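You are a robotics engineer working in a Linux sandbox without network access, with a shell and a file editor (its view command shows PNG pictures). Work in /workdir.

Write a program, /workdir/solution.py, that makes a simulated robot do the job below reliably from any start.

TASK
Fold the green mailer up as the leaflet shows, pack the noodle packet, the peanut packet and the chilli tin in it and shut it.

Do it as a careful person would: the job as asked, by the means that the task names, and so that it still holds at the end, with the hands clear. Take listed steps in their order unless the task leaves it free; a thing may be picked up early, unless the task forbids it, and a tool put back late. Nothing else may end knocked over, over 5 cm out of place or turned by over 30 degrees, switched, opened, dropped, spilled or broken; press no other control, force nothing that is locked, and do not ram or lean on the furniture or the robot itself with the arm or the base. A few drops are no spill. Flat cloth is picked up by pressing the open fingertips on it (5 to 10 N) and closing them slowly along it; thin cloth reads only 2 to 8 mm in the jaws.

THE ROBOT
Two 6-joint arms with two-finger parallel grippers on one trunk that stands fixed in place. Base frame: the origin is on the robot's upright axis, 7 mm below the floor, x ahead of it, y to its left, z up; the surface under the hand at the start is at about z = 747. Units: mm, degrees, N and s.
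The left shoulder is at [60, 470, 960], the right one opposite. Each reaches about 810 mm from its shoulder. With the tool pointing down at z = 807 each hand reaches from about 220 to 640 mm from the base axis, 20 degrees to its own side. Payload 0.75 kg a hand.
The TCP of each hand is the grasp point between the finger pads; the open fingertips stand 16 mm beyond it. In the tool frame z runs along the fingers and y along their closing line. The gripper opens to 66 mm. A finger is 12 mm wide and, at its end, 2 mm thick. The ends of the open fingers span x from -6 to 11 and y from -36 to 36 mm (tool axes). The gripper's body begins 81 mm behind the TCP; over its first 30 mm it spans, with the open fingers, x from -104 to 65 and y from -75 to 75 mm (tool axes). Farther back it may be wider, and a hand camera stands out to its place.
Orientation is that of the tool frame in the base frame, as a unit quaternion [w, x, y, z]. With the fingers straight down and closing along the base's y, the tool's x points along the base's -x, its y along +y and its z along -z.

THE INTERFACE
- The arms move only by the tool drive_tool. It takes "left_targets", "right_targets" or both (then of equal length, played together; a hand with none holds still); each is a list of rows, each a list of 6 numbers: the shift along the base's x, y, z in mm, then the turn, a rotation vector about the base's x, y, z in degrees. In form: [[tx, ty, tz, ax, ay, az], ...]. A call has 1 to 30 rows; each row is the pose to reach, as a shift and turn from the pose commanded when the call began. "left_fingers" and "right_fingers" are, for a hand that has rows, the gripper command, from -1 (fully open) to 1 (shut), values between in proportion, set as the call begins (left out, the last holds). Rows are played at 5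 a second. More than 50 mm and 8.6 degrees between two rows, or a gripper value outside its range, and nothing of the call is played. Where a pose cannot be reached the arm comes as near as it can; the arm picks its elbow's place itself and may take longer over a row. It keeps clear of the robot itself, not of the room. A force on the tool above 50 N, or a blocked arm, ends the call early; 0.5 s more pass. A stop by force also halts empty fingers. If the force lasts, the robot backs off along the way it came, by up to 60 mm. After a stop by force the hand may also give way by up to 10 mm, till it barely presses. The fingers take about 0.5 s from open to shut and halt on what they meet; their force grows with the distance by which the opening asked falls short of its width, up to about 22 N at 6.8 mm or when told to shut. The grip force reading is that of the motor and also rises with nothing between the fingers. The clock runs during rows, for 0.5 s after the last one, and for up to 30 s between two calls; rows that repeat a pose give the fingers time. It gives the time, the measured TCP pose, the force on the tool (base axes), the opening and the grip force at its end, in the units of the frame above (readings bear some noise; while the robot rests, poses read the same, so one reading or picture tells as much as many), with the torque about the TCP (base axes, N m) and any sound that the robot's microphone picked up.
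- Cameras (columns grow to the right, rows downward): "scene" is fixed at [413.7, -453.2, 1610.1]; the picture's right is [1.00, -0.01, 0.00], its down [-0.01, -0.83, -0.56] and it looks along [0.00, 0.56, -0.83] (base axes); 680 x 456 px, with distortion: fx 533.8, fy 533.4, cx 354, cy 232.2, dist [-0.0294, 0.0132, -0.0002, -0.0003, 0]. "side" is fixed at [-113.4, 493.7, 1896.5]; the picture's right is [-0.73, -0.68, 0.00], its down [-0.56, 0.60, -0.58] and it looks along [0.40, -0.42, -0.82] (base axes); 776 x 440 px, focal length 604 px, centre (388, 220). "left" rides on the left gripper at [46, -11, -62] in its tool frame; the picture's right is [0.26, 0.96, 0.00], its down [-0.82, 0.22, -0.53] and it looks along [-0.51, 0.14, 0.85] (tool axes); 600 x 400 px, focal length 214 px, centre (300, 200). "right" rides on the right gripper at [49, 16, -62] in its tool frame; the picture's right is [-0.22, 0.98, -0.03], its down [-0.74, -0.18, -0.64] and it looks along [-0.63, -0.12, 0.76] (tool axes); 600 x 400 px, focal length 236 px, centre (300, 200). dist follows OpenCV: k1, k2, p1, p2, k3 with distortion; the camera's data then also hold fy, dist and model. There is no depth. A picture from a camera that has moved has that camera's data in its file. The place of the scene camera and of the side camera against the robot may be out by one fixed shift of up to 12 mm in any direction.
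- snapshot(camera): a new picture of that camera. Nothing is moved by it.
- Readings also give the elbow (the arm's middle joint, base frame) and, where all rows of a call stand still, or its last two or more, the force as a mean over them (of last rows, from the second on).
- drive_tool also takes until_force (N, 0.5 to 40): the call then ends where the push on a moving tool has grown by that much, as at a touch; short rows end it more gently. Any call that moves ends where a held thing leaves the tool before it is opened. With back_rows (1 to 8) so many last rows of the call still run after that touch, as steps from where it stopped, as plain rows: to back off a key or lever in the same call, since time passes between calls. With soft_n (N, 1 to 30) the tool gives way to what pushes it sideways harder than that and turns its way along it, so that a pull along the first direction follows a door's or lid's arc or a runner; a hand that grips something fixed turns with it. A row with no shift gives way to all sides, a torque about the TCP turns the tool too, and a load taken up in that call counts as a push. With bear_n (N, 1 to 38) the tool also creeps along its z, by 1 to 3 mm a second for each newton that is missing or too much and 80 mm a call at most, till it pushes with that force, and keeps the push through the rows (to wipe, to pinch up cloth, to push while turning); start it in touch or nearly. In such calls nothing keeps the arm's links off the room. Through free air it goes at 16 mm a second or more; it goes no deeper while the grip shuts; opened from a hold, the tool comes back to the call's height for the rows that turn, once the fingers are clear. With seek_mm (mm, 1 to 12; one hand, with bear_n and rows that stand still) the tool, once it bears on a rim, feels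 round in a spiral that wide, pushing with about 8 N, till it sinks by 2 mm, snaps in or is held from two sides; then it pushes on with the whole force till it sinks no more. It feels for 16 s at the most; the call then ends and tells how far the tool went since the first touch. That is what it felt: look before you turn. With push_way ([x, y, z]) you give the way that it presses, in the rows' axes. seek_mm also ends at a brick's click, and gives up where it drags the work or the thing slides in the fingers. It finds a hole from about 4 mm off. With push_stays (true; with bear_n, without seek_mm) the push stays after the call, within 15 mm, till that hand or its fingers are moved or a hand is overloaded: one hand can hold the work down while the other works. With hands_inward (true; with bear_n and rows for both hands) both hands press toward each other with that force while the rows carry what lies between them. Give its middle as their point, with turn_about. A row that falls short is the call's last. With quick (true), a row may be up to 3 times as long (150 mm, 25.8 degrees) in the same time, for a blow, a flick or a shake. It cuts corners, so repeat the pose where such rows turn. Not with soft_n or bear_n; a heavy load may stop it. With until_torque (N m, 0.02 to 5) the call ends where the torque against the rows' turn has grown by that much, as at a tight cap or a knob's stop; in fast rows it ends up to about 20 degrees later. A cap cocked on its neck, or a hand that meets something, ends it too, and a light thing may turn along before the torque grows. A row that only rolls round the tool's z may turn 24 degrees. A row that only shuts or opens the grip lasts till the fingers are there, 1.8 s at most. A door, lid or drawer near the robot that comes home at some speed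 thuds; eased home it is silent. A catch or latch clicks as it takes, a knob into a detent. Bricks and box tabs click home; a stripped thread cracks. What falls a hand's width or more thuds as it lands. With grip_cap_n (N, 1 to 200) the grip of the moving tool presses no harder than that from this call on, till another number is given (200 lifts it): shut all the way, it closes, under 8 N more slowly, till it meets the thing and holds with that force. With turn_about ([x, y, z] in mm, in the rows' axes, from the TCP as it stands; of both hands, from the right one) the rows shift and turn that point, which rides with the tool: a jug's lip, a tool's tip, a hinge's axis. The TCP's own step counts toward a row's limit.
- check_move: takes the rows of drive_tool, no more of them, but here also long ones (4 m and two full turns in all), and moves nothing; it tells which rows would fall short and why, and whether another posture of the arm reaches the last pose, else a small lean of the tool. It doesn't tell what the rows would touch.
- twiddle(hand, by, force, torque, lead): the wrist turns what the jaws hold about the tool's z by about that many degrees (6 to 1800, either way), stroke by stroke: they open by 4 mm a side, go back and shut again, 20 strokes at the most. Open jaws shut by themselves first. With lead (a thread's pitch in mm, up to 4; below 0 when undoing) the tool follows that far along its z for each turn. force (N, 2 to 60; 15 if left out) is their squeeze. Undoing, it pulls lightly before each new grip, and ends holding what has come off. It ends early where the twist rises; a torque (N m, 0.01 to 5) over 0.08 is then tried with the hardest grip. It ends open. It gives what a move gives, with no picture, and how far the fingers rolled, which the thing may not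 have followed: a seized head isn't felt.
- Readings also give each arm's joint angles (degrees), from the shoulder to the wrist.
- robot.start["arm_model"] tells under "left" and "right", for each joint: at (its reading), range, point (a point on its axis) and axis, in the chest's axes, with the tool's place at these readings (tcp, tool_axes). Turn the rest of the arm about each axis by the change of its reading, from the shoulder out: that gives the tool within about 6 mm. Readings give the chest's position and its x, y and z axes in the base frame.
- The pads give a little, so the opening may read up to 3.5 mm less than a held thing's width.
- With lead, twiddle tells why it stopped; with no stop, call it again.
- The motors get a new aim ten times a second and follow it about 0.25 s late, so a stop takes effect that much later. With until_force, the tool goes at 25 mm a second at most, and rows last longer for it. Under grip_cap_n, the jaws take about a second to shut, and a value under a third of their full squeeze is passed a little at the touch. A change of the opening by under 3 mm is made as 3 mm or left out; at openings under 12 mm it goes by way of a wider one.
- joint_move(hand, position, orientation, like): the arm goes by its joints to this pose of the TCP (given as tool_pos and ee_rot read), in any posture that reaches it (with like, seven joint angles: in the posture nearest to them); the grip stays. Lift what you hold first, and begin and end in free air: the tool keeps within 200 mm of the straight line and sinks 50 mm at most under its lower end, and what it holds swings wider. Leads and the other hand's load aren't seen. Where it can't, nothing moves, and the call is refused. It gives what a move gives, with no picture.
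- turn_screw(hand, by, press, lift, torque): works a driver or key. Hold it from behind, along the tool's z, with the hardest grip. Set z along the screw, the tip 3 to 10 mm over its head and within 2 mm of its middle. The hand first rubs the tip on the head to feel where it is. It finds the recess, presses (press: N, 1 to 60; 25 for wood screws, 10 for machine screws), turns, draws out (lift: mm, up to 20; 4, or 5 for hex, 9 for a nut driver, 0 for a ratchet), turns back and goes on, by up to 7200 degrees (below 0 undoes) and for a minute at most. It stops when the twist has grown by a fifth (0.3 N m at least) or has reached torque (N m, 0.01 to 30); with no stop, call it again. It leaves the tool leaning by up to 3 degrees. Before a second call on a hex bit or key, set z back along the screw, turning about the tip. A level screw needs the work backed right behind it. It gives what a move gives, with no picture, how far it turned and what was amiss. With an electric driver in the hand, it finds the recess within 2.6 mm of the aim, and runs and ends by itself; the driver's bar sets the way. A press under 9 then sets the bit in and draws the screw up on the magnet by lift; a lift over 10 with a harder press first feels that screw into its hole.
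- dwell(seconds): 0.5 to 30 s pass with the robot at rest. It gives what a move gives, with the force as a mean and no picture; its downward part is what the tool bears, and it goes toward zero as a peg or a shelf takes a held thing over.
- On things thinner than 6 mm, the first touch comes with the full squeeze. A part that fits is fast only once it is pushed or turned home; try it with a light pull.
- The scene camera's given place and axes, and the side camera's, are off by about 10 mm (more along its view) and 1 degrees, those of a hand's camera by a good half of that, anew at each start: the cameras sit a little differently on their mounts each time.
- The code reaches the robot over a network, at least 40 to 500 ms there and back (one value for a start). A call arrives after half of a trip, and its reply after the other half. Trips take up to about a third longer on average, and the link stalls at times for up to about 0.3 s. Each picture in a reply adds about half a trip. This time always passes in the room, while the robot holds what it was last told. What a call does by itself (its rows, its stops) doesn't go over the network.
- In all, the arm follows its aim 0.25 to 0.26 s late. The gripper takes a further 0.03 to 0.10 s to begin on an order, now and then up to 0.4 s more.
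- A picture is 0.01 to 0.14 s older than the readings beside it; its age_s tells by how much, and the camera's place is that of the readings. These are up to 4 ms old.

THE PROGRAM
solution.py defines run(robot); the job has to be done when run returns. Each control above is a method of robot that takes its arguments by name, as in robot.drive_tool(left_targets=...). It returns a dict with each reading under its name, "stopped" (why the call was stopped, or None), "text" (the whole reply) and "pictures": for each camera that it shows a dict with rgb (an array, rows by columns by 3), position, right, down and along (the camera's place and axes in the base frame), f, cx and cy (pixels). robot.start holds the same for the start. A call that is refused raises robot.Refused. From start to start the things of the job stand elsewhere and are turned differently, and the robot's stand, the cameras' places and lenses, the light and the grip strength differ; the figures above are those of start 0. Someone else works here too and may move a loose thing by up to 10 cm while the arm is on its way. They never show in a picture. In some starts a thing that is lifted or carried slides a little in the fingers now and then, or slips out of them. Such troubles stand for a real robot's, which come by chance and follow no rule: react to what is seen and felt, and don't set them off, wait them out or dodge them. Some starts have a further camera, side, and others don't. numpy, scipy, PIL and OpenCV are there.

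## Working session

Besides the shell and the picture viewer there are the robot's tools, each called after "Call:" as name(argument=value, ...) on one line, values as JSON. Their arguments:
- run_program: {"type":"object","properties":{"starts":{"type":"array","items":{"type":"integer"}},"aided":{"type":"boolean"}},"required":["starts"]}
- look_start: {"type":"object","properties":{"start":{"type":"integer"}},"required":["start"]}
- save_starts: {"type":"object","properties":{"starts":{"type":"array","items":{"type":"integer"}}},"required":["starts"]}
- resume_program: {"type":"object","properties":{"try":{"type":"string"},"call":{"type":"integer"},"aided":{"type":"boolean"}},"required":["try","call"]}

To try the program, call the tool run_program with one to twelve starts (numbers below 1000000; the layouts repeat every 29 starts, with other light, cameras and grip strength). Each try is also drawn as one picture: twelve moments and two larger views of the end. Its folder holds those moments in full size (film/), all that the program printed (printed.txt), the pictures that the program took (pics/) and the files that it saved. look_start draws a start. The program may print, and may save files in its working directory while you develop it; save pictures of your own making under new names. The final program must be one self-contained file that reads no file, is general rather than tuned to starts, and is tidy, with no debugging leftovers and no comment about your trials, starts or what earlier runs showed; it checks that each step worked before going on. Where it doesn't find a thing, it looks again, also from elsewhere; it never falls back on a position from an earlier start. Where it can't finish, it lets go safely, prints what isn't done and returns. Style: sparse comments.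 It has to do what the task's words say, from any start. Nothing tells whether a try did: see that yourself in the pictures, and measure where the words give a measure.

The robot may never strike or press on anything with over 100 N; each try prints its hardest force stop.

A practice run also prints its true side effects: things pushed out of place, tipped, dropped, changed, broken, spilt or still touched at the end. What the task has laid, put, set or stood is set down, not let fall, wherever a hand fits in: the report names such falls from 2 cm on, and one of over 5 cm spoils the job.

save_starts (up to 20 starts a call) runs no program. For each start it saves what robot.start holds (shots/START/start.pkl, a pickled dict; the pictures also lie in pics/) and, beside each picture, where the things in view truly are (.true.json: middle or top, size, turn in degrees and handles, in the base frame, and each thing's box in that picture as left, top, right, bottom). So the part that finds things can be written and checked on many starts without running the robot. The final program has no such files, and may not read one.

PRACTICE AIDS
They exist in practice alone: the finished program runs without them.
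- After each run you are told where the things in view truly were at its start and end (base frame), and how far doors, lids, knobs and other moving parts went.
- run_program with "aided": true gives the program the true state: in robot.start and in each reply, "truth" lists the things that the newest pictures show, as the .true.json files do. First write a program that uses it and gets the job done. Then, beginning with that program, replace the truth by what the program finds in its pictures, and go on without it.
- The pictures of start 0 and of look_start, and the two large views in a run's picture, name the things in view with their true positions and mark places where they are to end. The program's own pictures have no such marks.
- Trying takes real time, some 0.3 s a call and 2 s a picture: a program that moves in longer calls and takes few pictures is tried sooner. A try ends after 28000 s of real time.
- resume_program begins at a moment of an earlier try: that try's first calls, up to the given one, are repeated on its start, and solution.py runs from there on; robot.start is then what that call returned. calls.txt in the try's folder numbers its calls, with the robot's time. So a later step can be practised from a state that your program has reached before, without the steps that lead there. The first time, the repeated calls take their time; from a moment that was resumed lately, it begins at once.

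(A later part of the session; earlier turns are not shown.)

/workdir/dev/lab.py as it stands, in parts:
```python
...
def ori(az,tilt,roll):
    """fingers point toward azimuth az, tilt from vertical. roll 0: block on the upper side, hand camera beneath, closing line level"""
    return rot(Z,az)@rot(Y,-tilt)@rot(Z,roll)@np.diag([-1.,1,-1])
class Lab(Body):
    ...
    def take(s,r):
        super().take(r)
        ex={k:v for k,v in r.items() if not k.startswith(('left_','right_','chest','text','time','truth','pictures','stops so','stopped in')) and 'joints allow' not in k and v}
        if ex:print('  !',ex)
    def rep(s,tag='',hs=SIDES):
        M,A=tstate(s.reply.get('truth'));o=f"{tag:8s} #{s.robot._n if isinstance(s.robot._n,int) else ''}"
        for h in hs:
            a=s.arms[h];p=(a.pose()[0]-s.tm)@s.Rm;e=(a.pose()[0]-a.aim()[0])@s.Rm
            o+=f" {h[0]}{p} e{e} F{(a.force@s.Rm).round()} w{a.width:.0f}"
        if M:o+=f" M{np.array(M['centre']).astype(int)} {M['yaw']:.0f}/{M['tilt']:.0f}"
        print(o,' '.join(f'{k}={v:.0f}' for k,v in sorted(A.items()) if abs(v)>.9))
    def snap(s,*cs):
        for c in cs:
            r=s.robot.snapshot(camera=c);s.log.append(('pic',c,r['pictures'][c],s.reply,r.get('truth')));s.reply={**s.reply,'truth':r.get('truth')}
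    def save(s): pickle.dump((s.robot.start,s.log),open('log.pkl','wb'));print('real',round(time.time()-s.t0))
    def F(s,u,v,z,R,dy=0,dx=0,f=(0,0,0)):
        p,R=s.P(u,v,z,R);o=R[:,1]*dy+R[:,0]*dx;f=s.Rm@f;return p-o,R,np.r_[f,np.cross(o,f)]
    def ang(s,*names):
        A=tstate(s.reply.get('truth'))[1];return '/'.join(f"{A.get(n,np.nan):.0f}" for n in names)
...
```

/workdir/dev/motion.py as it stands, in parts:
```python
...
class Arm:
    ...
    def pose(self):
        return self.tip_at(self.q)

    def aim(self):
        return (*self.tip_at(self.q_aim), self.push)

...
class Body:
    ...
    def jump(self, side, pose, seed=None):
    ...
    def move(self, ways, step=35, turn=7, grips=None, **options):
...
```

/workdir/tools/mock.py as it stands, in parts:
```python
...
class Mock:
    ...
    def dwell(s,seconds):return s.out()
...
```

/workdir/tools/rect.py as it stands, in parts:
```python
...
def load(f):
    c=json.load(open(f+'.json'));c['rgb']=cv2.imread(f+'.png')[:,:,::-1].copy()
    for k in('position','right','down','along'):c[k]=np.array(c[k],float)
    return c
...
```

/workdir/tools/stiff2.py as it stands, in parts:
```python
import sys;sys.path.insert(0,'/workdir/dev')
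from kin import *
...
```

Call:
run_program(starts=[0], aided=true)

```text
start 0: the program ran to its end; ended at 170 s after 62 calls; force stops 0; side effects: kit box back is still touched; picture: runs/011_start0/film.png
truly, at the start (base frame, mm): green mailer middle [368.0, -96.0, 749.0], turned -99.0 degrees; noodle packet middle [299.0, 245.0, 764.0], turned 94.0 degrees; green mailer inside top [372.0, -96.0, 750.0], turned -99.0 degrees; peanut packet middle [365.0, 238.0, 764.0], turned 97.0 degrees; chilli tin middle [504.0, 223.0, 764.0], turned 102.0 degrees; small goods board middle [394.0, 239.0, 751.0], turned -87.0 degrees; green mailer front wall middle [282.0, -81.0, 749.0], turned to 0.0 degrees (shut 90.0, open 0.0); green mailer left front ear middle [302.0, 32.0, 749.0], turned to -0.0 degrees (shut 90.0, open 0.0); green mailer left inner wall middle [400.0, 96.0, 749.0], turned to 0.0 degrees (shut 90.0, open 0.0); green mailer left outer wall middle [389.0, 28.0, 749.0], turned to -0.0 degrees (shut 90.0, open 0.0); green mailer left wall top middle [394.0, 62.0, 749.0], turned to 0.0 degrees (shut 90.0, open 0.0); green mailer right front ear middle [264.0, -195.0, 749.0], turned to -0.0 degrees (shut 90.0, open 0.0); green mailer right outer wall middle [348.0, -219.0, 749.0], turned to -0.0 degrees (shut 90.0, open 0.0); green mailer back wall middle [455.0, -110.0, 749.0], turned to -0.0 degrees (shut 90.0, open 0.0); green mailer left back ear middle [472.0, 3.0, 749.0], turned to 0.0 degrees (shut 90.0, open 0.0); green mailer right wall top middle [342.0, -253.0, 749.0], turned to 0.0 degrees (shut 90.0, open 0.0)
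truly, at the end (base frame, mm): green mailer middle [383.0, -86.0, 749.0], turned -101.0 degrees; noodle packet middle [299.0, 245.0, 764.0], turned 94.0 degrees; green mailer inside top [387.0, -86.0, 750.0], turned -101.0 degrees; peanut packet middle [365.0, 238.0, 764.0], turned 97.0 degrees; chilli tin middle [504.0, 223.0, 764.0], turned 102.0 degrees; green mailer right back ear middle [447.0, -204.0, 770.0], turned to 57.6 degrees (shut 90.0, open 0.0); green mailer back wall middle [469.0, -103.0, 749.0], turned to -0.0 degrees (shut 90.0, open 0.0); green mailer left back ear middle [490.0, 10.0, 749.0], turned to 0.1 degrees (shut 90.0, open 0.0); green mailer right outer wall middle [358.0, -208.0, 749.0], turned to 0.0 degrees (shut 90.0, open 0.0); green mailer right wall top middle [351.0, -242.0, 749.0], turned to -0.0 degrees (shut 90.0, open 0.0); green mailer right lid wing middle [533.0, -224.0, 749.0], turned to 0.0 degrees (shut 90.0, open 0.0); green mailer left lid wing middle [575.0, -17.0, 749.0], turned to 0.1 degrees (shut 90.0, open 0.0); green mailer lid middle [554.0, -120.0, 749.0], turned to 0.0 degrees (shut 90.0, open 0.0); green mailer left outer wall middle [408.0, 37.0, 749.0], turned to 0.0 degrees (shut 90.0, open 0.0); green mailer right inner wall middle [344.0, -276.0, 749.0], turned to -0.0 degrees (shut 90.0, open 0.0); green mailer left wall top middle [415.0, 71.0, 749.0], turned to -0.0 degrees (shut 90.0, open 0.0)
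truly, parts that move: green mailer front wall turns from 90 (shut) to 0 (open) degrees: 0 at the start, 0 to 0 on the way, 0 at the end; green mailer left front ear turns from 90 (shut) to 0 (open) degrees: -0 at the start, -0 to -0 on the way, -0 at the end; green mailer left inner wall turns from 90 (shut) to 0 (open) degrees: 0 at the start, 0 to 0 on the way, -0 at the end; green mailer left outer wall turns from 90 (shut) to 0 (open) degrees: -0 at the start, -0 to -0 on the way, 0 at the end; green mailer left wall top turns from 90 (shut) to 0 (open) degrees: 0 at the start, 0 to 0 on the way, -0 at the end; green mailer right front ear turns from 90 (shut) to 0 (open) degrees: -0 at the start, -0 to -0 on the way, -0 at the end; green mailer right outer wall turns from 90 (shut) to 0 (open) degrees: -0 at the start, -0 to 0.1 on the way, 0 at the end; green mailer back wall turns from 90 (shut) to 0 (open) degrees: -0 at the start, -0 to -0 on the way, -0 at the end
         #6 l[90.7 48.   5.2] e[ 2.7 -2.   2.2] F[-6.  4. 19.] w0 r[  79.4 -135.4   51.5] e[-0.6  0.7 -0.6] F[-5. -2.  4.] w66 M[371 -99 749] -99/0 
3 [  82.5 -142.7    0.2] [-5.5 -6.4  5.1] 0 [-137.4    3.8] 0 [-135.5    7.9] 0 [-136.1    8.9] 0 [-134.3   12.5] 0 [-135.2   13.5] -> 0/0
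6 [  77.  -143.1    0.2] [-3.9 -6.7  3. ] 2 [-142.8    3.3] 4 [-142.6    5.1] 6 [-142.3    8. ] 10 [-141.9   10.6] 13 [-140.9   13.7] -> 0/-0
9 [  77.  -142.     0.2] [-7.3 -8.5  4.6] 3 [-141.6    4.6] 5 [-142.4    5.9] 7 [-142.     8.2] 10 [-141.6   10.6] 12 [-140.7   12.3] -> 0/-0
9 [  77.  -142.5    0.3] [ -8.2 -10.5   4.1] 4 [-142.    5.] 10 [-141.4   10.2] 15 [-141.1   15. ] 20 [-138.2   19.4] 25 [-137.6   23.6] -> 6/-0
under    #39 r[  80.2 -118.2   28.5] e[ 0.2 -0.2  1.4] F[-5. -3.  4.] w66 M[383 -85 749] -101/0 bearR=6
45 41/-0 [-2.  -1.8 -5.7] [ 0.2 -2.5 -1.2] -> 18/-0 -> 18/-0
60 56/-0 [-1.3 -2.3 -6. ] [ 0.7 -2.1 -0.4] -> 26/-0 -> 26/-0
75 70/-0 [-1.8 -2.7 -5. ] [ 0.7 -2.4  0.2] -> 33/-0 -> 33/-0
90 85/-0 [-5.2 -3.5  2.9] [ 2.  -2.  -0.7] -> 41/-0 -> 41/-0
90 86/-0 [-6.1 -2.5  3.8] [ 0.8 -1.9  0.2] -> 49/-0 -> 49/-0
105 102/-0 [-6.5 -3.2  3.3] [ 1.3 -1.2  0.3] -> 52/-0 -> 52/-0
120 117/-0 [-1.7 -1.7 -4.5] [ 0.6 -0.6  1.8] -> 58/-0 -> 58/-0
         #62 l[90.2 53.5  4.9] e[14.4  9.7  1.9] F[-2.  5. 17.] w0 r[  80.  -112.4   28.5] e[0.  0.6 0.7] F[-5. -2.  5.] w66 M[383 -86 749] -101/0 bearR=58
real 269
```

```bash
cd /workdir; tail -3 runs/011_start0/calls.txt; cat > solution.py <<'E'
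import sys; sys.path.insert(0,'/workdir/dev')
from lab import *
c=lambda t:np.cos(np.radians(t));s=lambda t:np.sin(np.radians(t))
def run(robot):
    b=Lab(robot);P=b.P;F=b.F;a=b.arms['right']
    R=ori(90,55,-90);dy=-33
    b.jump('right',F(80,-140,20,R,dy))
    def arc(t,r,R=R,dy=dy): return F(80,-90-r*c(t),r*s(t),R,dy)
    def Rt(t): return ori(90,55 if t<110 else 55-(t-110)*.5,-90)
    for top,wait in((120,0),(120,5),(120,10),(120,20),(120,30),(120,60),(140,0),(160,0),(172,0),(172,20)):
        b.move({'right':[arc(t,42,Rt(t)) for t in np.linspace(40,top,8)[1:]]});print(top,wait,b.ang('bearR','back'),a.force,(a.pose()[0]-a.aim()[0])@b.Rm,end=' ')
        while wait:b.take(robot.dwell(seconds=min(30,wait)));wait-=min(30,wait)
        b.move({'right':[arc(t,42,Rt(t)) for t in np.linspace(top,40,8)[1:]]});print('->',b.ang('bearR','back'),b.reply['time_s'])
    b.take(robot.dwell(seconds=30));b.rep()
    b.snap('right')
    b.save()
E
./mk
```

```text
60 139.7 s dwell
61 170.2 s dwell
62 170.4 s snapshot
ok 30
```

Call:
resume_program(try="011_start0", call=60, aided=true)

```text
start 0: the program ran to its end; ended at 364 s after 30 calls; force stops 0; side effects: kit box back is still touched; picture: runs/012_start0/film.png
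truly, at the start (base frame, mm): green mailer middle [368.0, -96.0, 749.0], turned -99.0 degrees; noodle packet middle [299.0, 245.0, 764.0], turned 94.0 degrees; green mailer inside top [372.0, -96.0, 750.0], turned -99.0 degrees; peanut packet middle [365.0, 238.0, 764.0], turned 97.0 degrees; chilli tin middle [504.0, 223.0, 764.0], turned 102.0 degrees; small goods board middle [394.0, 239.0, 751.0], turned -87.0 degrees; green mailer front wall middle [282.0, -81.0, 749.0], turned to 0.0 degrees (shut 90.0, open 0.0); green mailer left front ear middle [302.0, 32.0, 749.0], turned to -0.0 degrees (shut 90.0, open 0.0); green mailer left inner wall middle [400.0, 96.0, 749.0], turned to 0.0 degrees (shut 90.0, open 0.0); green mailer left outer wall middle [389.0, 28.0, 749.0], turned to -0.0 degrees (shut 90.0, open 0.0); green mailer left wall top middle [394.0, 62.0, 749.0], turned to 0.0 degrees (shut 90.0, open 0.0); green mailer right front ear middle [264.0, -195.0, 749.0], turned to -0.0 degrees (shut 90.0, open 0.0); green mailer right outer wall middle [348.0, -219.0, 749.0], turned to -0.0 degrees (shut 90.0, open 0.0); green mailer back wall middle [455.0, -110.0, 749.0], turned to -0.0 degrees (shut 90.0, open 0.0); green mailer left back ear middle [472.0, 3.0, 749.0], turned to 0.0 degrees (shut 90.0, open 0.0); green mailer right wall top middle [342.0, -253.0, 749.0], turned to 0.0 degrees (shut 90.0, open 0.0)
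truly, at the end (base frame, mm): green mailer middle [382.0, -86.0, 749.0], turned -101.0 degrees; noodle packet middle [299.0, 245.0, 764.0], turned 94.0 degrees; green mailer inside top [386.0, -87.0, 750.0], turned -101.0 degrees; peanut packet middle [365.0, 238.0, 764.0], turned 97.0 degrees; chilli tin middle [504.0, 223.0, 764.0], turned 102.0 degrees; green mailer right back ear middle [451.0, -186.0, 773.0], turned to 103.7 degrees (shut 90.0, open 0.0); green mailer back wall middle [469.0, -104.0, 749.0], turned to -0.0 degrees (shut 90.0, open 0.0); green mailer left back ear middle [490.0, 9.0, 749.0], turned to 0.1 degrees (shut 90.0, open 0.0); green mailer left lid wing middle [575.0, -18.0, 749.0], turned to 0.1 degrees (shut 90.0, open 0.0); green mailer right outer wall middle [358.0, -209.0, 749.0], turned to 0.0 degrees (shut 90.0, open 0.0); green mailer lid middle [553.0, -121.0, 749.0], turned to 0.0 degrees (shut 90.0, open 0.0); green mailer left outer wall middle [407.0, 36.0, 749.0], turned to 0.0 degrees (shut 90.0, open 0.0); green mailer right lid wing middle [533.0, -224.0, 749.0], turned to 0.1 degrees (shut 90.0, open 0.0); green mailer right wall top middle [351.0, -243.0, 749.0], turned to -0.0 degrees (shut 90.0, open 0.0); green mailer right inner wall middle [344.0, -277.0, 749.0], turned to -0.0 degrees (shut 90.0, open 0.0); green mailer left wall top middle [414.0, 70.0, 749.0], turned to -0.0 degrees (shut 90.0, open 0.0)
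truly, parts that move: green mailer front wall turns from 90 (shut) to 0 (open) degrees: 0 at the start, 0 to 0 on the way, 0 at the end; green mailer left front ear turns from 90 (shut) to 0 (open) degrees: -0 at the start, -0 to -0 on the way, -0 at the end; green mailer left inner wall turns from 90 (shut) to 0 (open) degrees: 0 at the start, 0 to 0 on the way, 0 at the end; green mailer left outer wall turns from 90 (shut) to 0 (open) degrees: -0 at the start, -0 to -0 on the way, 0 at the end; green mailer left wall top turns from 90 (shut) to 0 (open) degrees: 0 at the start, 0 to 0 on the way, -0 at the end; green mailer right front ear turns from 90 (shut) to 0 (open) degrees: -0 at the start, -0 to -0 on the way, -0 at the end; green mailer right outer wall turns from 90 (shut) to 0 (open) degrees: -0 at the start, -0 to 0.1 on the way, 0 at the end; green mailer back wall turns from 90 (shut) to 0 (open) degrees: -0 at the start, -0 to -0 on the way, -0 at the end
120 0 120/-0 [-2.5 -2.  -3.3] [ 1.2 -0.9  3.2] -> 61/-0 144.5
120 5 120/-0 [-2.3 -2.2 -4. ] [ 1.3 -0.7  2.9] -> 70/-0 154.0
120 10 120/-0 [-2.2 -2.4 -1.9] [ 1.9 -0.4  4.4] -> 71/-0 168.5
120 20 121/-0 [-0.8 -1.7 -2.8] [ 0.9 -0.7  1.9] -> 72/-0 193.1
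120 30 121/-0 [-1.  -1.8 -3. ] [ 1.3 -0.7  3.3] -> 72/-0 227.6
120 60 122/-0 [-1.8 -0.9 -4.6] [ 1.1 -0.6  1.7] -> 72/-0 292.7
140 0 142/-0 [-5.  -4.2  2.3] [ 1.1 -0.5  0.7] -> 77/-0 297.5
160 0 162/-0 [-6.8 -4.8  1.9] [ 0.9 -0.6  1.6] -> 84/-0 302.7
172 0 172/-0 [-7.4 -5.7  2.4] [ 0.5 -0.3  2.6] -> 91/-0 308.0
172 20 172/-0 [-8.1 -6.7  5.7] [0.2 0.2 2.8] -> 104/-0 333.7
         #30 l[87.5 49.   5.1] e[-0.4 -1.3 -0.1] F[-2.  4. 18.] w0 r[  80.7 -104.1   55.2] e[ 0.7 -0.9  1.1] F[2. 2. 4.] w66 M[382 -86 749] -101/0 bearR=104
real 382
```

```bash
cd /workdir && ls . dev tools runs && cat dev/kin.py dev/motion.py
```

```text
.:
dev
mk
pics
runs
shots
solution.py
start0
tools
view

dev:
__pycache__
kin.py
lab.py
lib0.py
motion.py
vis.py

runs:
003_start0
004_start0
004_start12
005_start0
006_start0
007_start0
008_start0
009_start0
010_start0
011_start0
012_start0

tools:
bundle0.py
calib1.py
calib2.py
grip.py
mock.py
montage.py
rect.py
sag.py
stiff.py
stiff2.py
import numpy as np
from scipy.spatial.transform import Rotation as Rot

JOINTS = [0, 1, 3, 4, 5, 6]


def unit(v):
    v = np.asarray(v, float)
    return v / np.linalg.norm(v)


def rot(axis, deg):
    x, y, z = axis
    c, s = np.cos(np.radians(deg)), np.sin(np.radians(deg))
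    k = 1 - c
    return np.array([[c + x * x * k, x * y * k - z * s, x * z * k + y * s],
                     [x * y * k + z * s, c + y * y * k, y * z * k - x * s],
                     [x * z * k - y * s, y * z * k + x * s, c + z * z * k]])


def expm(deg):
    n = np.linalg.norm(deg)
    return np.eye(3) if n < 1e-12 else rot(np.asarray(deg) / n, n)


def logm(R):
    return Rot.from_matrix(R).as_rotvec(degrees=True)


def from_quat(q):
    return Rot.from_quat([q[1], q[2], q[3], q[0]]).as_matrix()


def to_quat(R):
    x, y, z, w = Rot.from_matrix(R).as_quat()
    return [float(w), float(x), float(y), float(z)]


class Chain:
    def __init__(self, start, side):
        m = start["arm_model"][side]
        origin = np.array(start["chest position"])
        self.at = np.array(m["at"])[JOINTS]
        self.range = np.array(m["range"])[JOINTS]
        self.points = np.array(m["point"])[JOINTS] + origin
        self.axes = np.array([unit(m["axis"][j]) for j in JOINTS])
        self.tcp = np.array(m["tcp"]) + origin
        self.R = Rot.from_matrix(np.array(m["tool_axes"]).T).as_matrix()
        tcp, self.R0, points, axes = self.fk(np.array([0, 0, 90.0, 0, 0, 0]), True)
        self.shoulder = points[1]
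        self.upper, self.fore = points[2] - points[1], points[4] - points[2]
        self.hand = self.R0.T @ (tcp - points[4])
        self.signs = np.sign(axes[range(6), [2, 1, 1, 0, 1, 0]])

    def fk(self, q, full=False):
        R, t = np.eye(3), np.zeros(3)
        points, axes = [], []
        for p, a, d in zip(self.points, self.axes, q - self.at):
            points.append(R @ p + t)
            axes.append(R @ a)
            R = R @ rot(a, d)
            t = points[-1] - R @ p
        if full:
            return R @ self.tcp + t, R @ self.R, np.array(points), np.array(axes)
        return R @ self.tcp + t, R @ self.R

    def ik(self, p, R, near):
        """The joint angles nearest to `near`, and by how many degrees they stay inside their ranges."""
        w = p - R @ self.hand - self.shoulder
        a, b, c = np.linalg.norm(self.upper), np.linalg.norm(self.fore), np.linalg.norm(w)
        yaw = np.degrees(np.arctan2(w[1], w[0]))
        rise = np.arcsin(w[2] / c)
        upper = rise + np.arccos(min(1, (a * a + c * c - b * b) / (2 * a * c)))
        fore = rise - np.arccos(min(1, (b * b + c * c - a * a) / (2 * b * c)))
        lift = np.degrees(np.arctan2(self.upper[2], self.upper[0]) - upper)
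        pitch = np.degrees(np.arctan2(self.fore[2], self.fore[0]) - fore)
        M = (rot((0, 0, 1), yaw) @ rot((0, 1, 0), pitch)).T @ R @ self.R0.T
        best = None
        for s in (1, -1):
            wrist = np.degrees([np.arctan2(s * M[1, 0], -s * M[2, 0]), s * np.arccos(np.clip(M[0, 0], -1, 1)),
                                np.arctan2(s * M[0, 1], s * M[0, 2])])
            q = np.r_[yaw, lift, 90 + pitch - lift, wrist] * self.signs
            if best is None or np.abs(q - near).sum() < np.abs(best - near).sum():
                best = q
        return best, min((best - self.range[:, 0]).min(), (self.range[:, 1] - best).min(), a + b - c)
import numpy as np
from kin import *

X, Y, Z = np.eye(3)
SIDES = ("left", "right")
TIP = np.array([3.5, 0.0, 15.5])
STIFFNESS = np.array([70, 175, 240, 60, 135, 14]) * 1e3 * np.pi / 180


class Stuck(Exception):
    pass


def frame(along, closing):
    z = unit(along)
    y = unit(closing - z * (z @ closing))
    return np.c_[np.cross(y, z), y, z]


class Arm:
    """One arm with its joint offsets, sag and friction. Poses are those of the shut fingertips."""

    def __init__(self, start, side):
        self.side = side
        self.chain = Chain(start, side)
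        self.offset = np.zeros(6)
        self.friction = np.array([0.26, 0.66, 0.42, 0.2, 0.15, 0.35])
        self.weight = np.ones(6)
        self.samples = []
        self.drift = np.zeros(3)
        self.read(start)
        self.resync()
        self.q_cmd = self.q - self.sag(self.q)

    def read(self, reply):
        rough = np.array(reply[self.side + "_joint angles"])[JOINTS]
        self.tcp = np.array(reply[self.side + "_tool_pos"])
        p, _, points, axes = self.chain.fk(rough, True)
        J = np.cross(axes, p - points).T * np.pi / 180
        self.q = rough + J.T @ np.linalg.solve(J @ J.T + np.eye(3), self.tcp - p)
        self.width = reply[self.side + "_width"]
        self.force = np.array(reply[self.side + "_contact_force"])

    def resync(self):
        self.q_cmd = self.q.copy()
        self.q_aim = self.q.copy()
        self.push = np.zeros(6)
        self.lead = np.zeros(6)

    def sag(self, q):
        p, R, P, A = self.chain.fk(q, True)
        lever = np.cross([P[2] - P[1], P[4] - P[2], p - P[4], 100 * R[:, 0]], -1e-3 * Z) @ A.T
        gain = [[0, 3.6, 0, 0, 0, 0], [0, 1.45, 1.8, 0, 0, 0], [0, 0.9, 0.9, 2.6, 1.9, 0], [0, 0, 0, 0, 0, -1.8]]
        return np.sum(lever * gain, 0) * self.weight

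    def give(self, q, push):
        p, R, points, axes = self.chain.fk(q, True)
        return (np.cross(axes, p + R @ TIP - points) @ push[:3] + axes @ push[3:]) / STIFFNESS

    def tip_at(self, q):
        p, R = self.chain.fk(q + self.offset)
        return p + R @ TIP, R

    def pose(self):
        return self.tip_at(self.q)

    def aim(self):
        return (*self.tip_at(self.q_aim), self.push)

    def solve(self, p, R, seed=None):
        q, room = self.chain.ik(p - R @ TIP, R, (self.q_aim if seed is None else seed) + self.offset)
        return q - self.offset, room

    def joints_along(self, poses):
        out, q = [], self.q_aim
        for p, R, push in poses:
            q, room = self.solve(p, R, q)
            if room < 1.5:
                raise Stuck(f"the {self.side} hand does not reach {np.round(p)}")
            out.append((q, push))
        return out

    def commands(self, path):
        """Motor aims that lead each joint by its friction and hold it up against its sag."""
        out, at, lead = [], self.q.copy(), self.lead.copy()
        for q, push in path:
            step = q - at
            lead = np.where(np.abs(step) > 0.04, np.sign(step), lead)
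            at = np.where(np.abs(step) > 0.04, q, at)
            out.append((q, q - self.sag(q) + lead * self.friction + self.give(q, push), lead, push))
        return out


def between(a, b, step, turn):
    w = logm(b[1] @ a[1].T)
    n = int(max(1, np.ceil(np.linalg.norm(b[0] - a[0]) / step), np.ceil(np.linalg.norm(w) / turn)))
    fa, fb = (pose[2] if len(pose) > 2 else np.zeros(6) for pose in (a, b))
    return [(a[0] + (b[0] - a[0]) * k, expm(w * k) @ a[1], fa + (fb - fa) * k) for k in np.arange(1, n + 1) / n]


class Body:
    def __init__(self, robot, model=None):
        self.robot = robot
        self.reply = robot.start
        self.arms = {s: Arm({**robot.start, **(model or {})}, s) for s in SIDES}
        self.sounds = []

    def take(self, reply):
        self.reply = reply
        for arm in self.arms.values():
            arm.read(reply)

    def jump(self, side, pose, seed=None):
        arm = self.arms[side]
        q, room = arm.solve(*pose[:2], seed)
        if room < 1.5:
            raise Stuck(f"the {side} hand does not reach {np.round(pose[0])}")
        q, q_cmd, lead, arm.push = arm.commands([(q, np.zeros(6))])[0]
        p, R = arm.chain.fk(q_cmd)
        self.take(self.robot.joint_move(hand=side, position=p.tolist(), orientation=to_quat(R), like=np.insert(q_cmd, 2, 0).tolist()))
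        arm.q_aim, arm.q_cmd, arm.lead = q, q_cmd, lead

    def play(self, paths, grips=None, **options):
        """Plays joint paths, one row a point. Returns why it stopped early, or None."""
        count = max(len(p) for p in paths.values())
        plans = {s: self.arms[s].commands(list(p) + [p[-1]] * (count - len(p))) for s, p in paths.items()}
        rows = {s: [] for s in plans}
        last = {s: self.arms[s].chain.fk(self.arms[s].q_cmd) for s in plans}
        for i in range(count):
            poses = {s: self.arms[s].chain.fk(plans[s][i][1]) for s in plans}
            parts = {s: between(last[s], poses[s], 48, 8.4) for s in plans}
            n = max(len(p) for p in parts.values())
            for s, part in parts.items():
                rows[s] += [(pose, plans[s][i]) for pose in part + [poses[s]] * (n - len(part))]
            last = poses
        origin = {s: self.arms[s].chain.fk(self.arms[s].q_cmd) for s in plans}
        for i in range(0, len(next(iter(rows.values()))), 30):
            args = dict(options)
            for s, (p0, R0, *_) in origin.items():
                args[s + "_targets"] = [np.r_[p - p0, logm(R @ R0.T)].tolist() for (p, R, *_), _ in rows[s][i:i + 30]]
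                if grips and s in grips and i == 0:
                    args[s + "_fingers"] = float(np.clip(1 - grips[s] / 33, -1, 1))
            self.take(self.robot.drive_tool(**args))
            for s in plans:
                arm = self.arms[s]
                origin[s], (arm.q_aim, arm.q_cmd, arm.lead, arm.push) = rows[s][i:i + 30][-1]
            if self.reply["stopped"]:
                for s in plans:
                    self.arms[s].resync()
                return self.reply["stopped"]
        return None

    def move(self, ways, step=35, turn=7, grips=None, **options):
        paths = {}
        for s, way in ways.items():
            poses, last = [], self.arms[s].aim()
            for pose in way:
                poses += between(last, pose, step, turn)
                last = pose
            paths[s] = self.arms[s].joints_along(poses)
        return self.play(paths, grips, **options)
```

```bash
cd /workdir && cat dev/vis.py dev/lab.py solution.py && cat mk
```

```text
import cv2
import numpy as np
from kin import *

CARD = 3.2
HALF_U, HALF_V, WALL = 56.5, 93.3, 63.0


def _mirror(half):
    return half + [(u, -v) for u, v in half[::-1]]


def _panels():
    """name: (parent, point on the crease, way in which the panel lies from it, outline on the flat blank)"""
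    out = {
        "base": (None, (0, 0), (1, 0), _mirror([(-56.5, 93.3), (56.5, 93.3)])),
        "front": ("base", (-56.5, 0), (-1, 0), _mirror([(-56.5, 90.5), (-119.4, 90.5), (-119.4, 11), (-111.6, 8), (-108.6, 2)])),
        "back": ("base", (56.5, 0), (1, 0), _mirror([(56.5, 90.5), (119.5, 90.5)])),
        "lid": ("back", (119.5, 0), (1, 0), _mirror([(119.5, 83), (229.7, 83)])),
        "tuck": ("lid", (228.7, 0), (1, 0), _mirror([(228.7, 77.4), (266, 77.4), (276.5, 74.2), (283, 67.7), (286.3, 58)])),
    }
    ear = [(59.5, 90), (58, 138), (61, 142.1), (101.3, 142.4), (115.9, 117), (117.4, 90)]
    wing = [(122, 82), (124, 93), (132.2, 106.8), (146.6, 121.3), (168.3, 136.1), (203.8, 136.1), (223, 82)]
    for s, n in ((1, "L"), (-1, "R")):
        def side(points, k=1):
            return [(k * u, s * v) for u, v in points]
        out["outer" + n] = ("base", (0, s * 93.3), (0, s), side([(-58, 93.3), (-58, 157), (58, 157), (58, 93.3)]))
        out["top" + n] = ("outer" + n, (0, s * 156.3), (0, s), side([(-53.6, 156.3), (-53.6, 163.2), (53.6, 163.2), (53.6, 156.3)]))
        out["inner" + n] = ("top" + n, (0, s * 163.2), (0, s), side([(-53.6, 163.2), (-50.7, 224.6), (50.7, 224.6), (53.6, 163.2)]))
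        out["fear" + n] = ("front", (0, s * 90), (0, s), side(ear, -1))
        out["bear" + n] = ("back", (0, s * 90), (0, s), side(ear))
        out["wing" + n] = ("lid", (0, s * 82), (0, s), side(wing))
    return out


PANELS = _panels()


def panel_frames(angles):
    frames = {}
    for name, (parent, pivot, way, _) in PANELS.items():
        if parent is None:
            frames[name] = (np.eye(3), np.zeros(3))
            continue
        R0, t0 = frames[parent]
        R = rot((way[1], -way[0], 0), angles.get(name, 0.0))
        p = np.array([*pivot, 0.0])
        frames[name] = (R0 @ R, t0 + R0 @ (p - R @ p))
    return frames


def _edge_samples(gap=5.0):
    rows = []
    for i, (_, _, _, poly) in enumerate(PANELS.values()):
        poly = np.array(poly, float)
        nxt = np.roll(poly, -1, 0)
        turn = np.sign(np.sum(poly[:, 0] * nxt[:, 1] - poly[:, 1] * nxt[:, 0]))
        for e, (a, b) in enumerate(zip(poly, nxt)):
            n = int(np.linalg.norm(b - a) / gap)
            t = unit(b - a)
            for k in range(n):
                rows.append([i, *(a + (b - a) * (k + 0.5) / n), 0, *t, 0, turn * t[1], -turn * t[0], 0, e])
    rows = np.array(rows)
    return rows[:, 0].astype(int), rows[:, 1:4], rows[:, 4:7], rows[:, 7:10], rows[:, 10].astype(int)


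S_PANEL, S_POINT, S_ALONG, S_OUT, S_EDGE = _edge_samples()


class Picture:
    def __init__(self, data):
        self.rgb = np.asarray(data["rgb"], np.uint8)
        self.p = np.array(data["position"], float)
        self.R = Rot.from_matrix(np.array([data["right"], data["down"], data["along"]], float).T).as_matrix()
        self.f = np.array([data["f"], data.get("fy", data["f"])], float)
        self.c = np.array([data["cx"], data["cy"]], float) - 0.5
        self.dist = np.array(data["dist"], float) if data.get("dist") is not None else None
        self.h, self.w = self.rgb.shape[:2]
        self.smooth = cv2.GaussianBlur(self.rgb.astype(np.float32), (0, 0), 0.7)
        lg = np.log(self.smooth + 6)
        chroma = np.dstack([lg[..., 1] - lg[..., 0], lg[..., 1] - lg[..., 2]])
        bright = self.smooth.min(2)
        grey = (bright > 0.6 * np.percentile(bright, 95)) & (self.smooth.max(2) < 250) & (np.abs(chroma).max(2) < 0.33)
        self.cast = np.median(chroma[grey], 0) if grey.sum() > 500 else np.zeros(2)
        self.chroma = (chroma - self.cast).astype(np.float32)
        self.green = np.minimum(self.chroma[..., 0], self.chroma[..., 1] * 1.3)

    def pixels(self, local):
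        xy = local[..., :2] / np.maximum(local[..., 2:], 5.0)
        if self.dist is not None:
            k1, k2, p1, p2, k3 = self.dist
            x, y = xy[..., 0], xy[..., 1]
            r2 = np.minimum(x * x + y * y, 2.0)
            k = 1 + r2 * (k1 + r2 * (k2 + r2 * k3))
            xy = np.stack([x * k + 2 * p1 * x * y + p2 * (r2 + 2 * x * x), y * k + p1 * (r2 + 2 * y * y) + 2 * p2 * x * y], -1)
        return xy * self.f + self.c


def sample(image, px):
    px = px.astype(np.float32)
    return cv2.remap(image, px[..., 0], px[..., 1], cv2.INTER_LINEAR, borderMode=cv2.BORDER_REPLICATE)


def silhouette(pic, R, t, angles):
    """R, t take the mailer's frame to the camera's."""
    frames = list(panel_frames(angles).values())
    Rs = np.array([R @ f[0] for f in frames])
    ts = np.array([R @ f[1] + t for f in frames])
    mask = np.zeros((pic.h, pic.w), np.uint8)
    for Rp, tp, (_, _, _, poly) in zip(Rs, ts, PANELS.values()):
        px = pic.pixels(np.c_[poly, np.zeros(len(poly))] @ Rp.T + tp)
        cv2.fillPoly(mask, [np.round(np.clip(px, -8000, 8000) * 8).astype(np.int32)], 1, shift=3)
    Rk = Rs[S_PANEL]
    P = np.einsum("nij,nj->ni", Rk, S_POINT) + ts[S_PANEL]
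    px = pic.pixels(P)
    along = pic.pixels(P + np.einsum("nij,nj->ni", Rk, S_ALONG)) - px
    n = np.c_[along[:, 1], -along[:, 0]] / (np.linalg.norm(along, axis=1, keepdims=True) + 1e-9)
    n *= np.sign(np.sum(n * (pic.pixels(P + np.einsum("nij,nj->ni", Rk, S_OUT)) - px), 1, keepdims=True))
    face = np.sign(np.sum(n * (pic.pixels(P + Rk[:, :, 2]) - px), 1)) * CARD / 2
    px = pic.pixels(P + Rk[:, :, 2] * face[:, None])
    ok = (P[:, 2] > 25) & (px > 3).all(1) & (px < [pic.w - 4, pic.h - 4]).all(1)
    scale = pic.f[0] / np.maximum(P[:, 2:], 25)
    for d in (np.full_like(scale, 2.0), np.maximum(4.5, 5 * scale)):
        ok &= sample(mask, (px + n * d)[None])[0] == 0
    idx = np.flatnonzero(ok)
    return idx, face[idx], px[idx], n[idx], mask


def find_edges(pic, px, n, reach):
    """The distance along each normal to the nearest place where green ends (nan if none)."""
    s = np.arange(-reach - 4, reach + 4.1, 0.5)
    line = px[:, None] + n[:, None] * s[None, :, None]
    green = sample(pic.green, line)
    colour = sample(pic.smooth, line)
    step = np.zeros(green.shape)
    step[:, 1:-1] = (colour[:, 2:] - colour[:, :-2]) @ np.array([0.4, 0.3, 0.3])
    inside, outside = np.roll(green, 6, 1), np.roll(green, -6, 1)
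    red_in, red_out = np.roll(colour[..., 0], 6, 1), np.roll(colour[..., 0], -6, 1)
    good = (inside > 0.15) & (outside < 0.5 * inside) & (red_out > 1.25 * red_in)
    good &= (step >= np.roll(step, 1, 1)) & (step > np.roll(step, -1, 1)) & (step > 0.12 * (red_out - red_in))
    good[:, :8] = good[:, -8:] = False
    k = np.argmin(np.where(good, np.abs(s), 1e9), 1).clip(1, len(s) - 2)
    i = np.arange(len(px))
    a, b, c = step[i, k - 1], step[i, k], step[i, k + 1]
    return np.where(good[i, k], s[k] + 0.25 * (a - c) / np.minimum(a - 2 * b + c, -1e-6), np.nan)
import numpy as np,pickle,time
from motion import *
from vis import *
np.set_printoptions(precision=1,suppress=True,linewidth=200)
NAMES={'front wall':'front','back wall':'back','lid':'lid','tuck flap':'tuck'}
for a,n in(('left','L'),('right','R')):
    for k,v in{'outer wall':'outer','wall top':'top','inner wall':'inner','front ear':'fear','back ear':'bear','lid wing':'wing'}.items():NAMES[a+' '+k]=v+n
def tstate(tr):
    A={};M=None
    for t in tr or []:
        if t['name']=='green mailer':M=t
        elif t['name'][13:] in NAMES and 'now' in t:A[NAMES[t['name'][13:]]]=t['now']
    return M,A
def lean(az,tilt):
    return rot(Z,az)@np.array([np.sin(np.radians(tilt)),0,-np.cos(np.radians(tilt))])
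def ori(az,tilt,roll):
    """fingers point toward azimuth az, tilt from vertical. roll 0: block on the upper side, hand camera beneath, closing line level"""
    return rot(Z,az)@rot(Y,-tilt)@rot(Z,roll)@np.diag([-1.,1,-1])
class Lab(Body):
    def __init__(s,robot,run='/workdir/runs/004_start0'):
        st,_=pickle.load(open(run+'/log.pkl','rb'))
        super().__init__(robot,{'arm_model':st['arm_model']})
        s.x=np.load(run+'/cal.npy');s.arms['left'].offset=s.x[4:10];s.arms['right'].offset=s.x[16:22]
        s.log=[];s.locate();s.t0=time.time()
    def locate(s):
        M,_=tstate(s.reply.get('truth'));s.Rm=rot(Z,M['yaw']+90+s.x[3]);s.tm=np.array(M['centre'])+s.x[:3]
    def P(s,u,v,z,R): return s.Rm@[u,v,z]+s.tm,s.Rm@R
    def take(s,r):
        super().take(r)
        ex={k:v for k,v in r.items() if not k.startswith(('left_','right_','chest','text','time','truth','pictures','stops so','stopped in')) and 'joints allow' not in k and v}
        if ex:print('  !',ex)
    def rep(s,tag='',hs=SIDES):
        M,A=tstate(s.reply.get('truth'));o=f"{tag:8s} #{s.robot._n if isinstance(s.robot._n,int) else ''}"
        for h in hs:
            a=s.arms[h];p=(a.pose()[0]-s.tm)@s.Rm;e=(a.pose()[0]-a.aim()[0])@s.Rm
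            o+=f" {h[0]}{p} e{e} F{(a.force@s.Rm).round()} w{a.width:.0f}"
        if M:o+=f" M{np.array(M['centre']).astype(int)} {M['yaw']:.0f}/{M['tilt']:.0f}"
        print(o,' '.join(f'{k}={v:.0f}' for k,v in sorted(A.items()) if abs(v)>.9))
    def snap(s,*cs):
        for c in cs:
            r=s.robot.snapshot(camera=c);s.log.append(('pic',c,r['pictures'][c],s.reply,r.get('truth')));s.reply={**s.reply,'truth':r.get('truth')}
    def save(s): pickle.dump((s.robot.start,s.log),open('log.pkl','wb'));print('real',round(time.time()-s.t0))
    def F(s,u,v,z,R,dy=0,dx=0,f=(0,0,0)):
        p,R=s.P(u,v,z,R);o=R[:,1]*dy+R[:,0]*dx;f=s.Rm@f;return p-o,R,np.r_[f,np.cross(o,f)]
    def ang(s,*names):
        A=tstate(s.reply.get('truth'))[1];return '/'.join(f"{A.get(n,np.nan):.0f}" for n in names)
    def rel(s,h,dy=0):
        M,_=tstate(s.reply.get('truth'));p,R=s.arms[h].pose()
        return (p+R[:,1]*dy-np.array(M['centre'])-s.x[:3])@rot(Z,M['yaw']+90+s.x[3])
import sys; sys.path.insert(0,'/workdir/dev')
from lab import *
c=lambda t:np.cos(np.radians(t));s=lambda t:np.sin(np.radians(t))
def run(robot):
    b=Lab(robot);P=b.P;F=b.F;a=b.arms['right']
    R=ori(90,55,-90);dy=-33
    b.jump('right',F(80,-140,20,R,dy))
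    def arc(t,r,R=R,dy=dy): return F(80,-90-r*c(t),r*s(t),R,dy)
    def Rt(t): return ori(90,55 if t<110 else 55-(t-110)*.5,-90)
    for top,wait in((120,0),(120,5),(120,10),(120,20),(120,30),(120,60),(140,0),(160,0),(172,0),(172,20)):
        b.move({'right':[arc(t,42,Rt(t)) for t in np.linspace(40,top,8)[1:]]});print(top,wait,b.ang('bearR','back'),a.force,(a.pose()[0]-a.aim()[0])@b.Rm,end=' ')
        while wait:b.take(robot.dwell(seconds=min(30,wait)));wait-=min(30,wait)
        b.move({'right':[arc(t,42,Rt(t)) for t in np.linspace(top,40,8)[1:]]});print('->',b.ang('bearR','back'),b.reply['time_s'])
    b.take(robot.dwell(seconds=30));b.rep()
    b.snap('right')
    b.save()
#!/bin/bash
python3 /workdir/tools/mock.py "$@" 2>&1 | cut -c1-200 > /tmp/mk.txt; head -4 /tmp/mk.txt; [ $(wc -l < /tmp/mk.txt) -gt 4 ] && tail -n +5 /tmp/mk.txt | tail -5; true
```

View /workdir/start0/pics/000_scene.png

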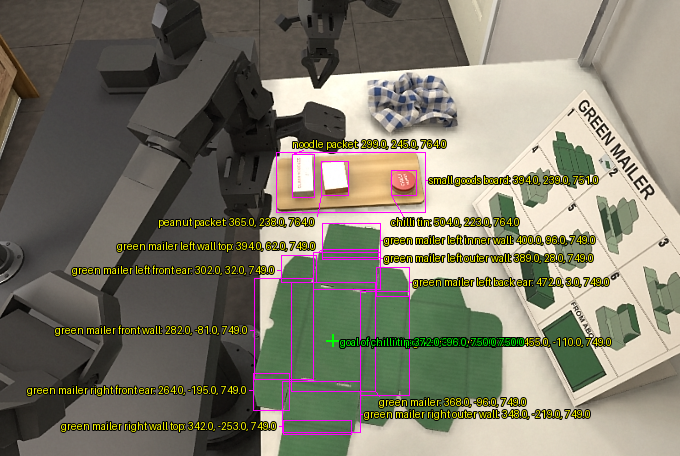

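View /workdir/start0/pics/000_side.png

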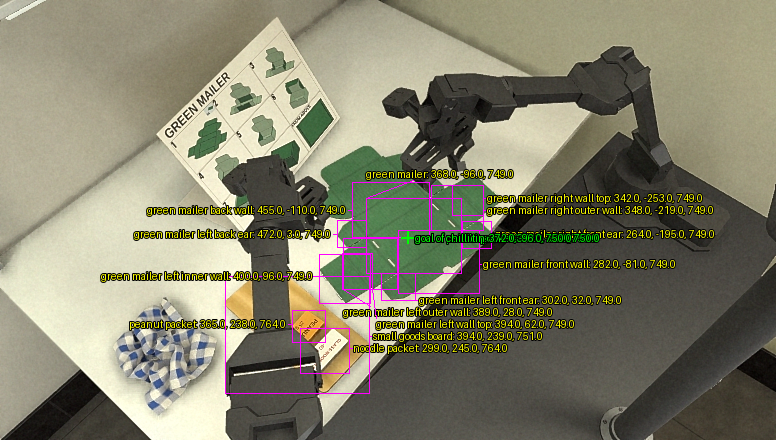

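```bash
cd /workdir && cat tools/mock.py && ls runs/012_start0 runs/012_start0/* | head -40 && cat runs/012_start0/calls.txt | tail -5 && python3 -c "
import json
d=json.load(open('shots/0/pics/'+[f for f in __import__('os').listdir('shots/0/pics') if 'scene' in f and 'true' in f][0]))
for t in d: print({k:v for k,v in t.items() if k!='box'})
" | cut -c1-330
```

```text
import sys;sys.path.insert(0,'/workdir/dev')
from kin import *
import pickle,runpy,copy,io,contextlib
class Mock:
    class Refused(Exception):pass
    def __init__(s,st):
        s.start=st;s.r=dict(st);s.ch={h:Chain(st,h) for h in('left','right')};s.q={h:s.ch[h].at.copy() for h in s.ch};s._n=0
        import motion;s.arms={h:motion.Arm(st,h) for h in s.ch};s.qr={h:s.q[h].copy() for h in s.ch}
        for h in s.ch:s.q[h]=s.q[h]-s.arms[h].sag(s.q[h])
    def to(s,h,p,R,near=None):
        q,m=s.ch[h].ik(p,R,s.q[h] if near is None else near)
        if m<0:print('LIMIT',s._n,h,q.round(),file=sys.stderr)
        if near is None and np.abs(q-s.q[h]).max()>25:print('FAST',s._n,h,s.q[h].round(),q.round(),file=sys.stderr)
        s.q[h]=q;a=s.arms[h];c=q+a.sag(q);s.qr[h]=np.clip(s.qr[h],c-a.friction,c+a.friction)
    def out(s):
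        s._n+=1
        for h in s.ch:
            p,R=s.ch[h].fk(s.qr[h]);s.r[h+'_tool_pos']=p.tolist();s.r[h+'_ee_rot']=to_quat(R);s.r[h+'_joint angles']=np.insert(s.qr[h],2,0).tolist()
        return dict(s.r)
    def joint_move(s,hand,position,orientation,like=None):
        s.to(hand,np.array(position),from_quat(orientation),np.array(like)[JOINTS]);return s.out()
    def drive_tool(s,**k):
        for h in s.ch:
            if h+'_targets' in k:
                p,R=s.ch[h].fk(s.q[h]);assert len(k[h+'_targets'])<=30
                for r in k[h+'_targets']:s.to(h,p+r[:3],expm(r[3:])@R)
                if h+'_fingers' in k:s.r[h+'_width']=33*(1-k[h+'_fingers'])
        return s.out()
    def snapshot(s,camera):return s.out()
    def dwell(s,seconds):return s.out()
if __name__=='__main__':
    import os;os.chdir('/tmp')
    st,_=pickle.load(open('/workdir/runs/004_start0/log.pkl','rb'))
    m=Mock(st)
    with contextlib.redirect_stdout(io.StringIO()): runpy.run_path('/workdir/solution.py')['run'](m)
    print('ok',m._n)
runs/012_start0/calls.txt
runs/012_start0/film.png
runs/012_start0/log.pkl
runs/012_start0/printed.txt
runs/012_start0/solution.py

runs/012_start0:
calls.txt
film
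film.png
log.pkl
pics
printed.txt
solution.py

runs/012_start0/film:
00_0s.png
01_17s.png
02_34s.png
03_46s.png
04_62s.png
05_79s.png
06_96s.png
07_129s.png
08_167s.png
09_226s.png
10_308s.png
11_364s.png

runs/012_start0/pics:
121_right.json
121_right.png
86 310.6 s drive_tool
87 331.1 s dwell
88 333.7 s drive_tool
89 364.3 s dwell
90 364.4 s snapshotTraceback (most recent call last):
  File "<string>", line 4, in <module>
    for t in d: print({k:v for k,v in t.items() if k!='box'})
                                      ^^^^^^^
AttributeError: 'str' object has no attribute 'items'
```

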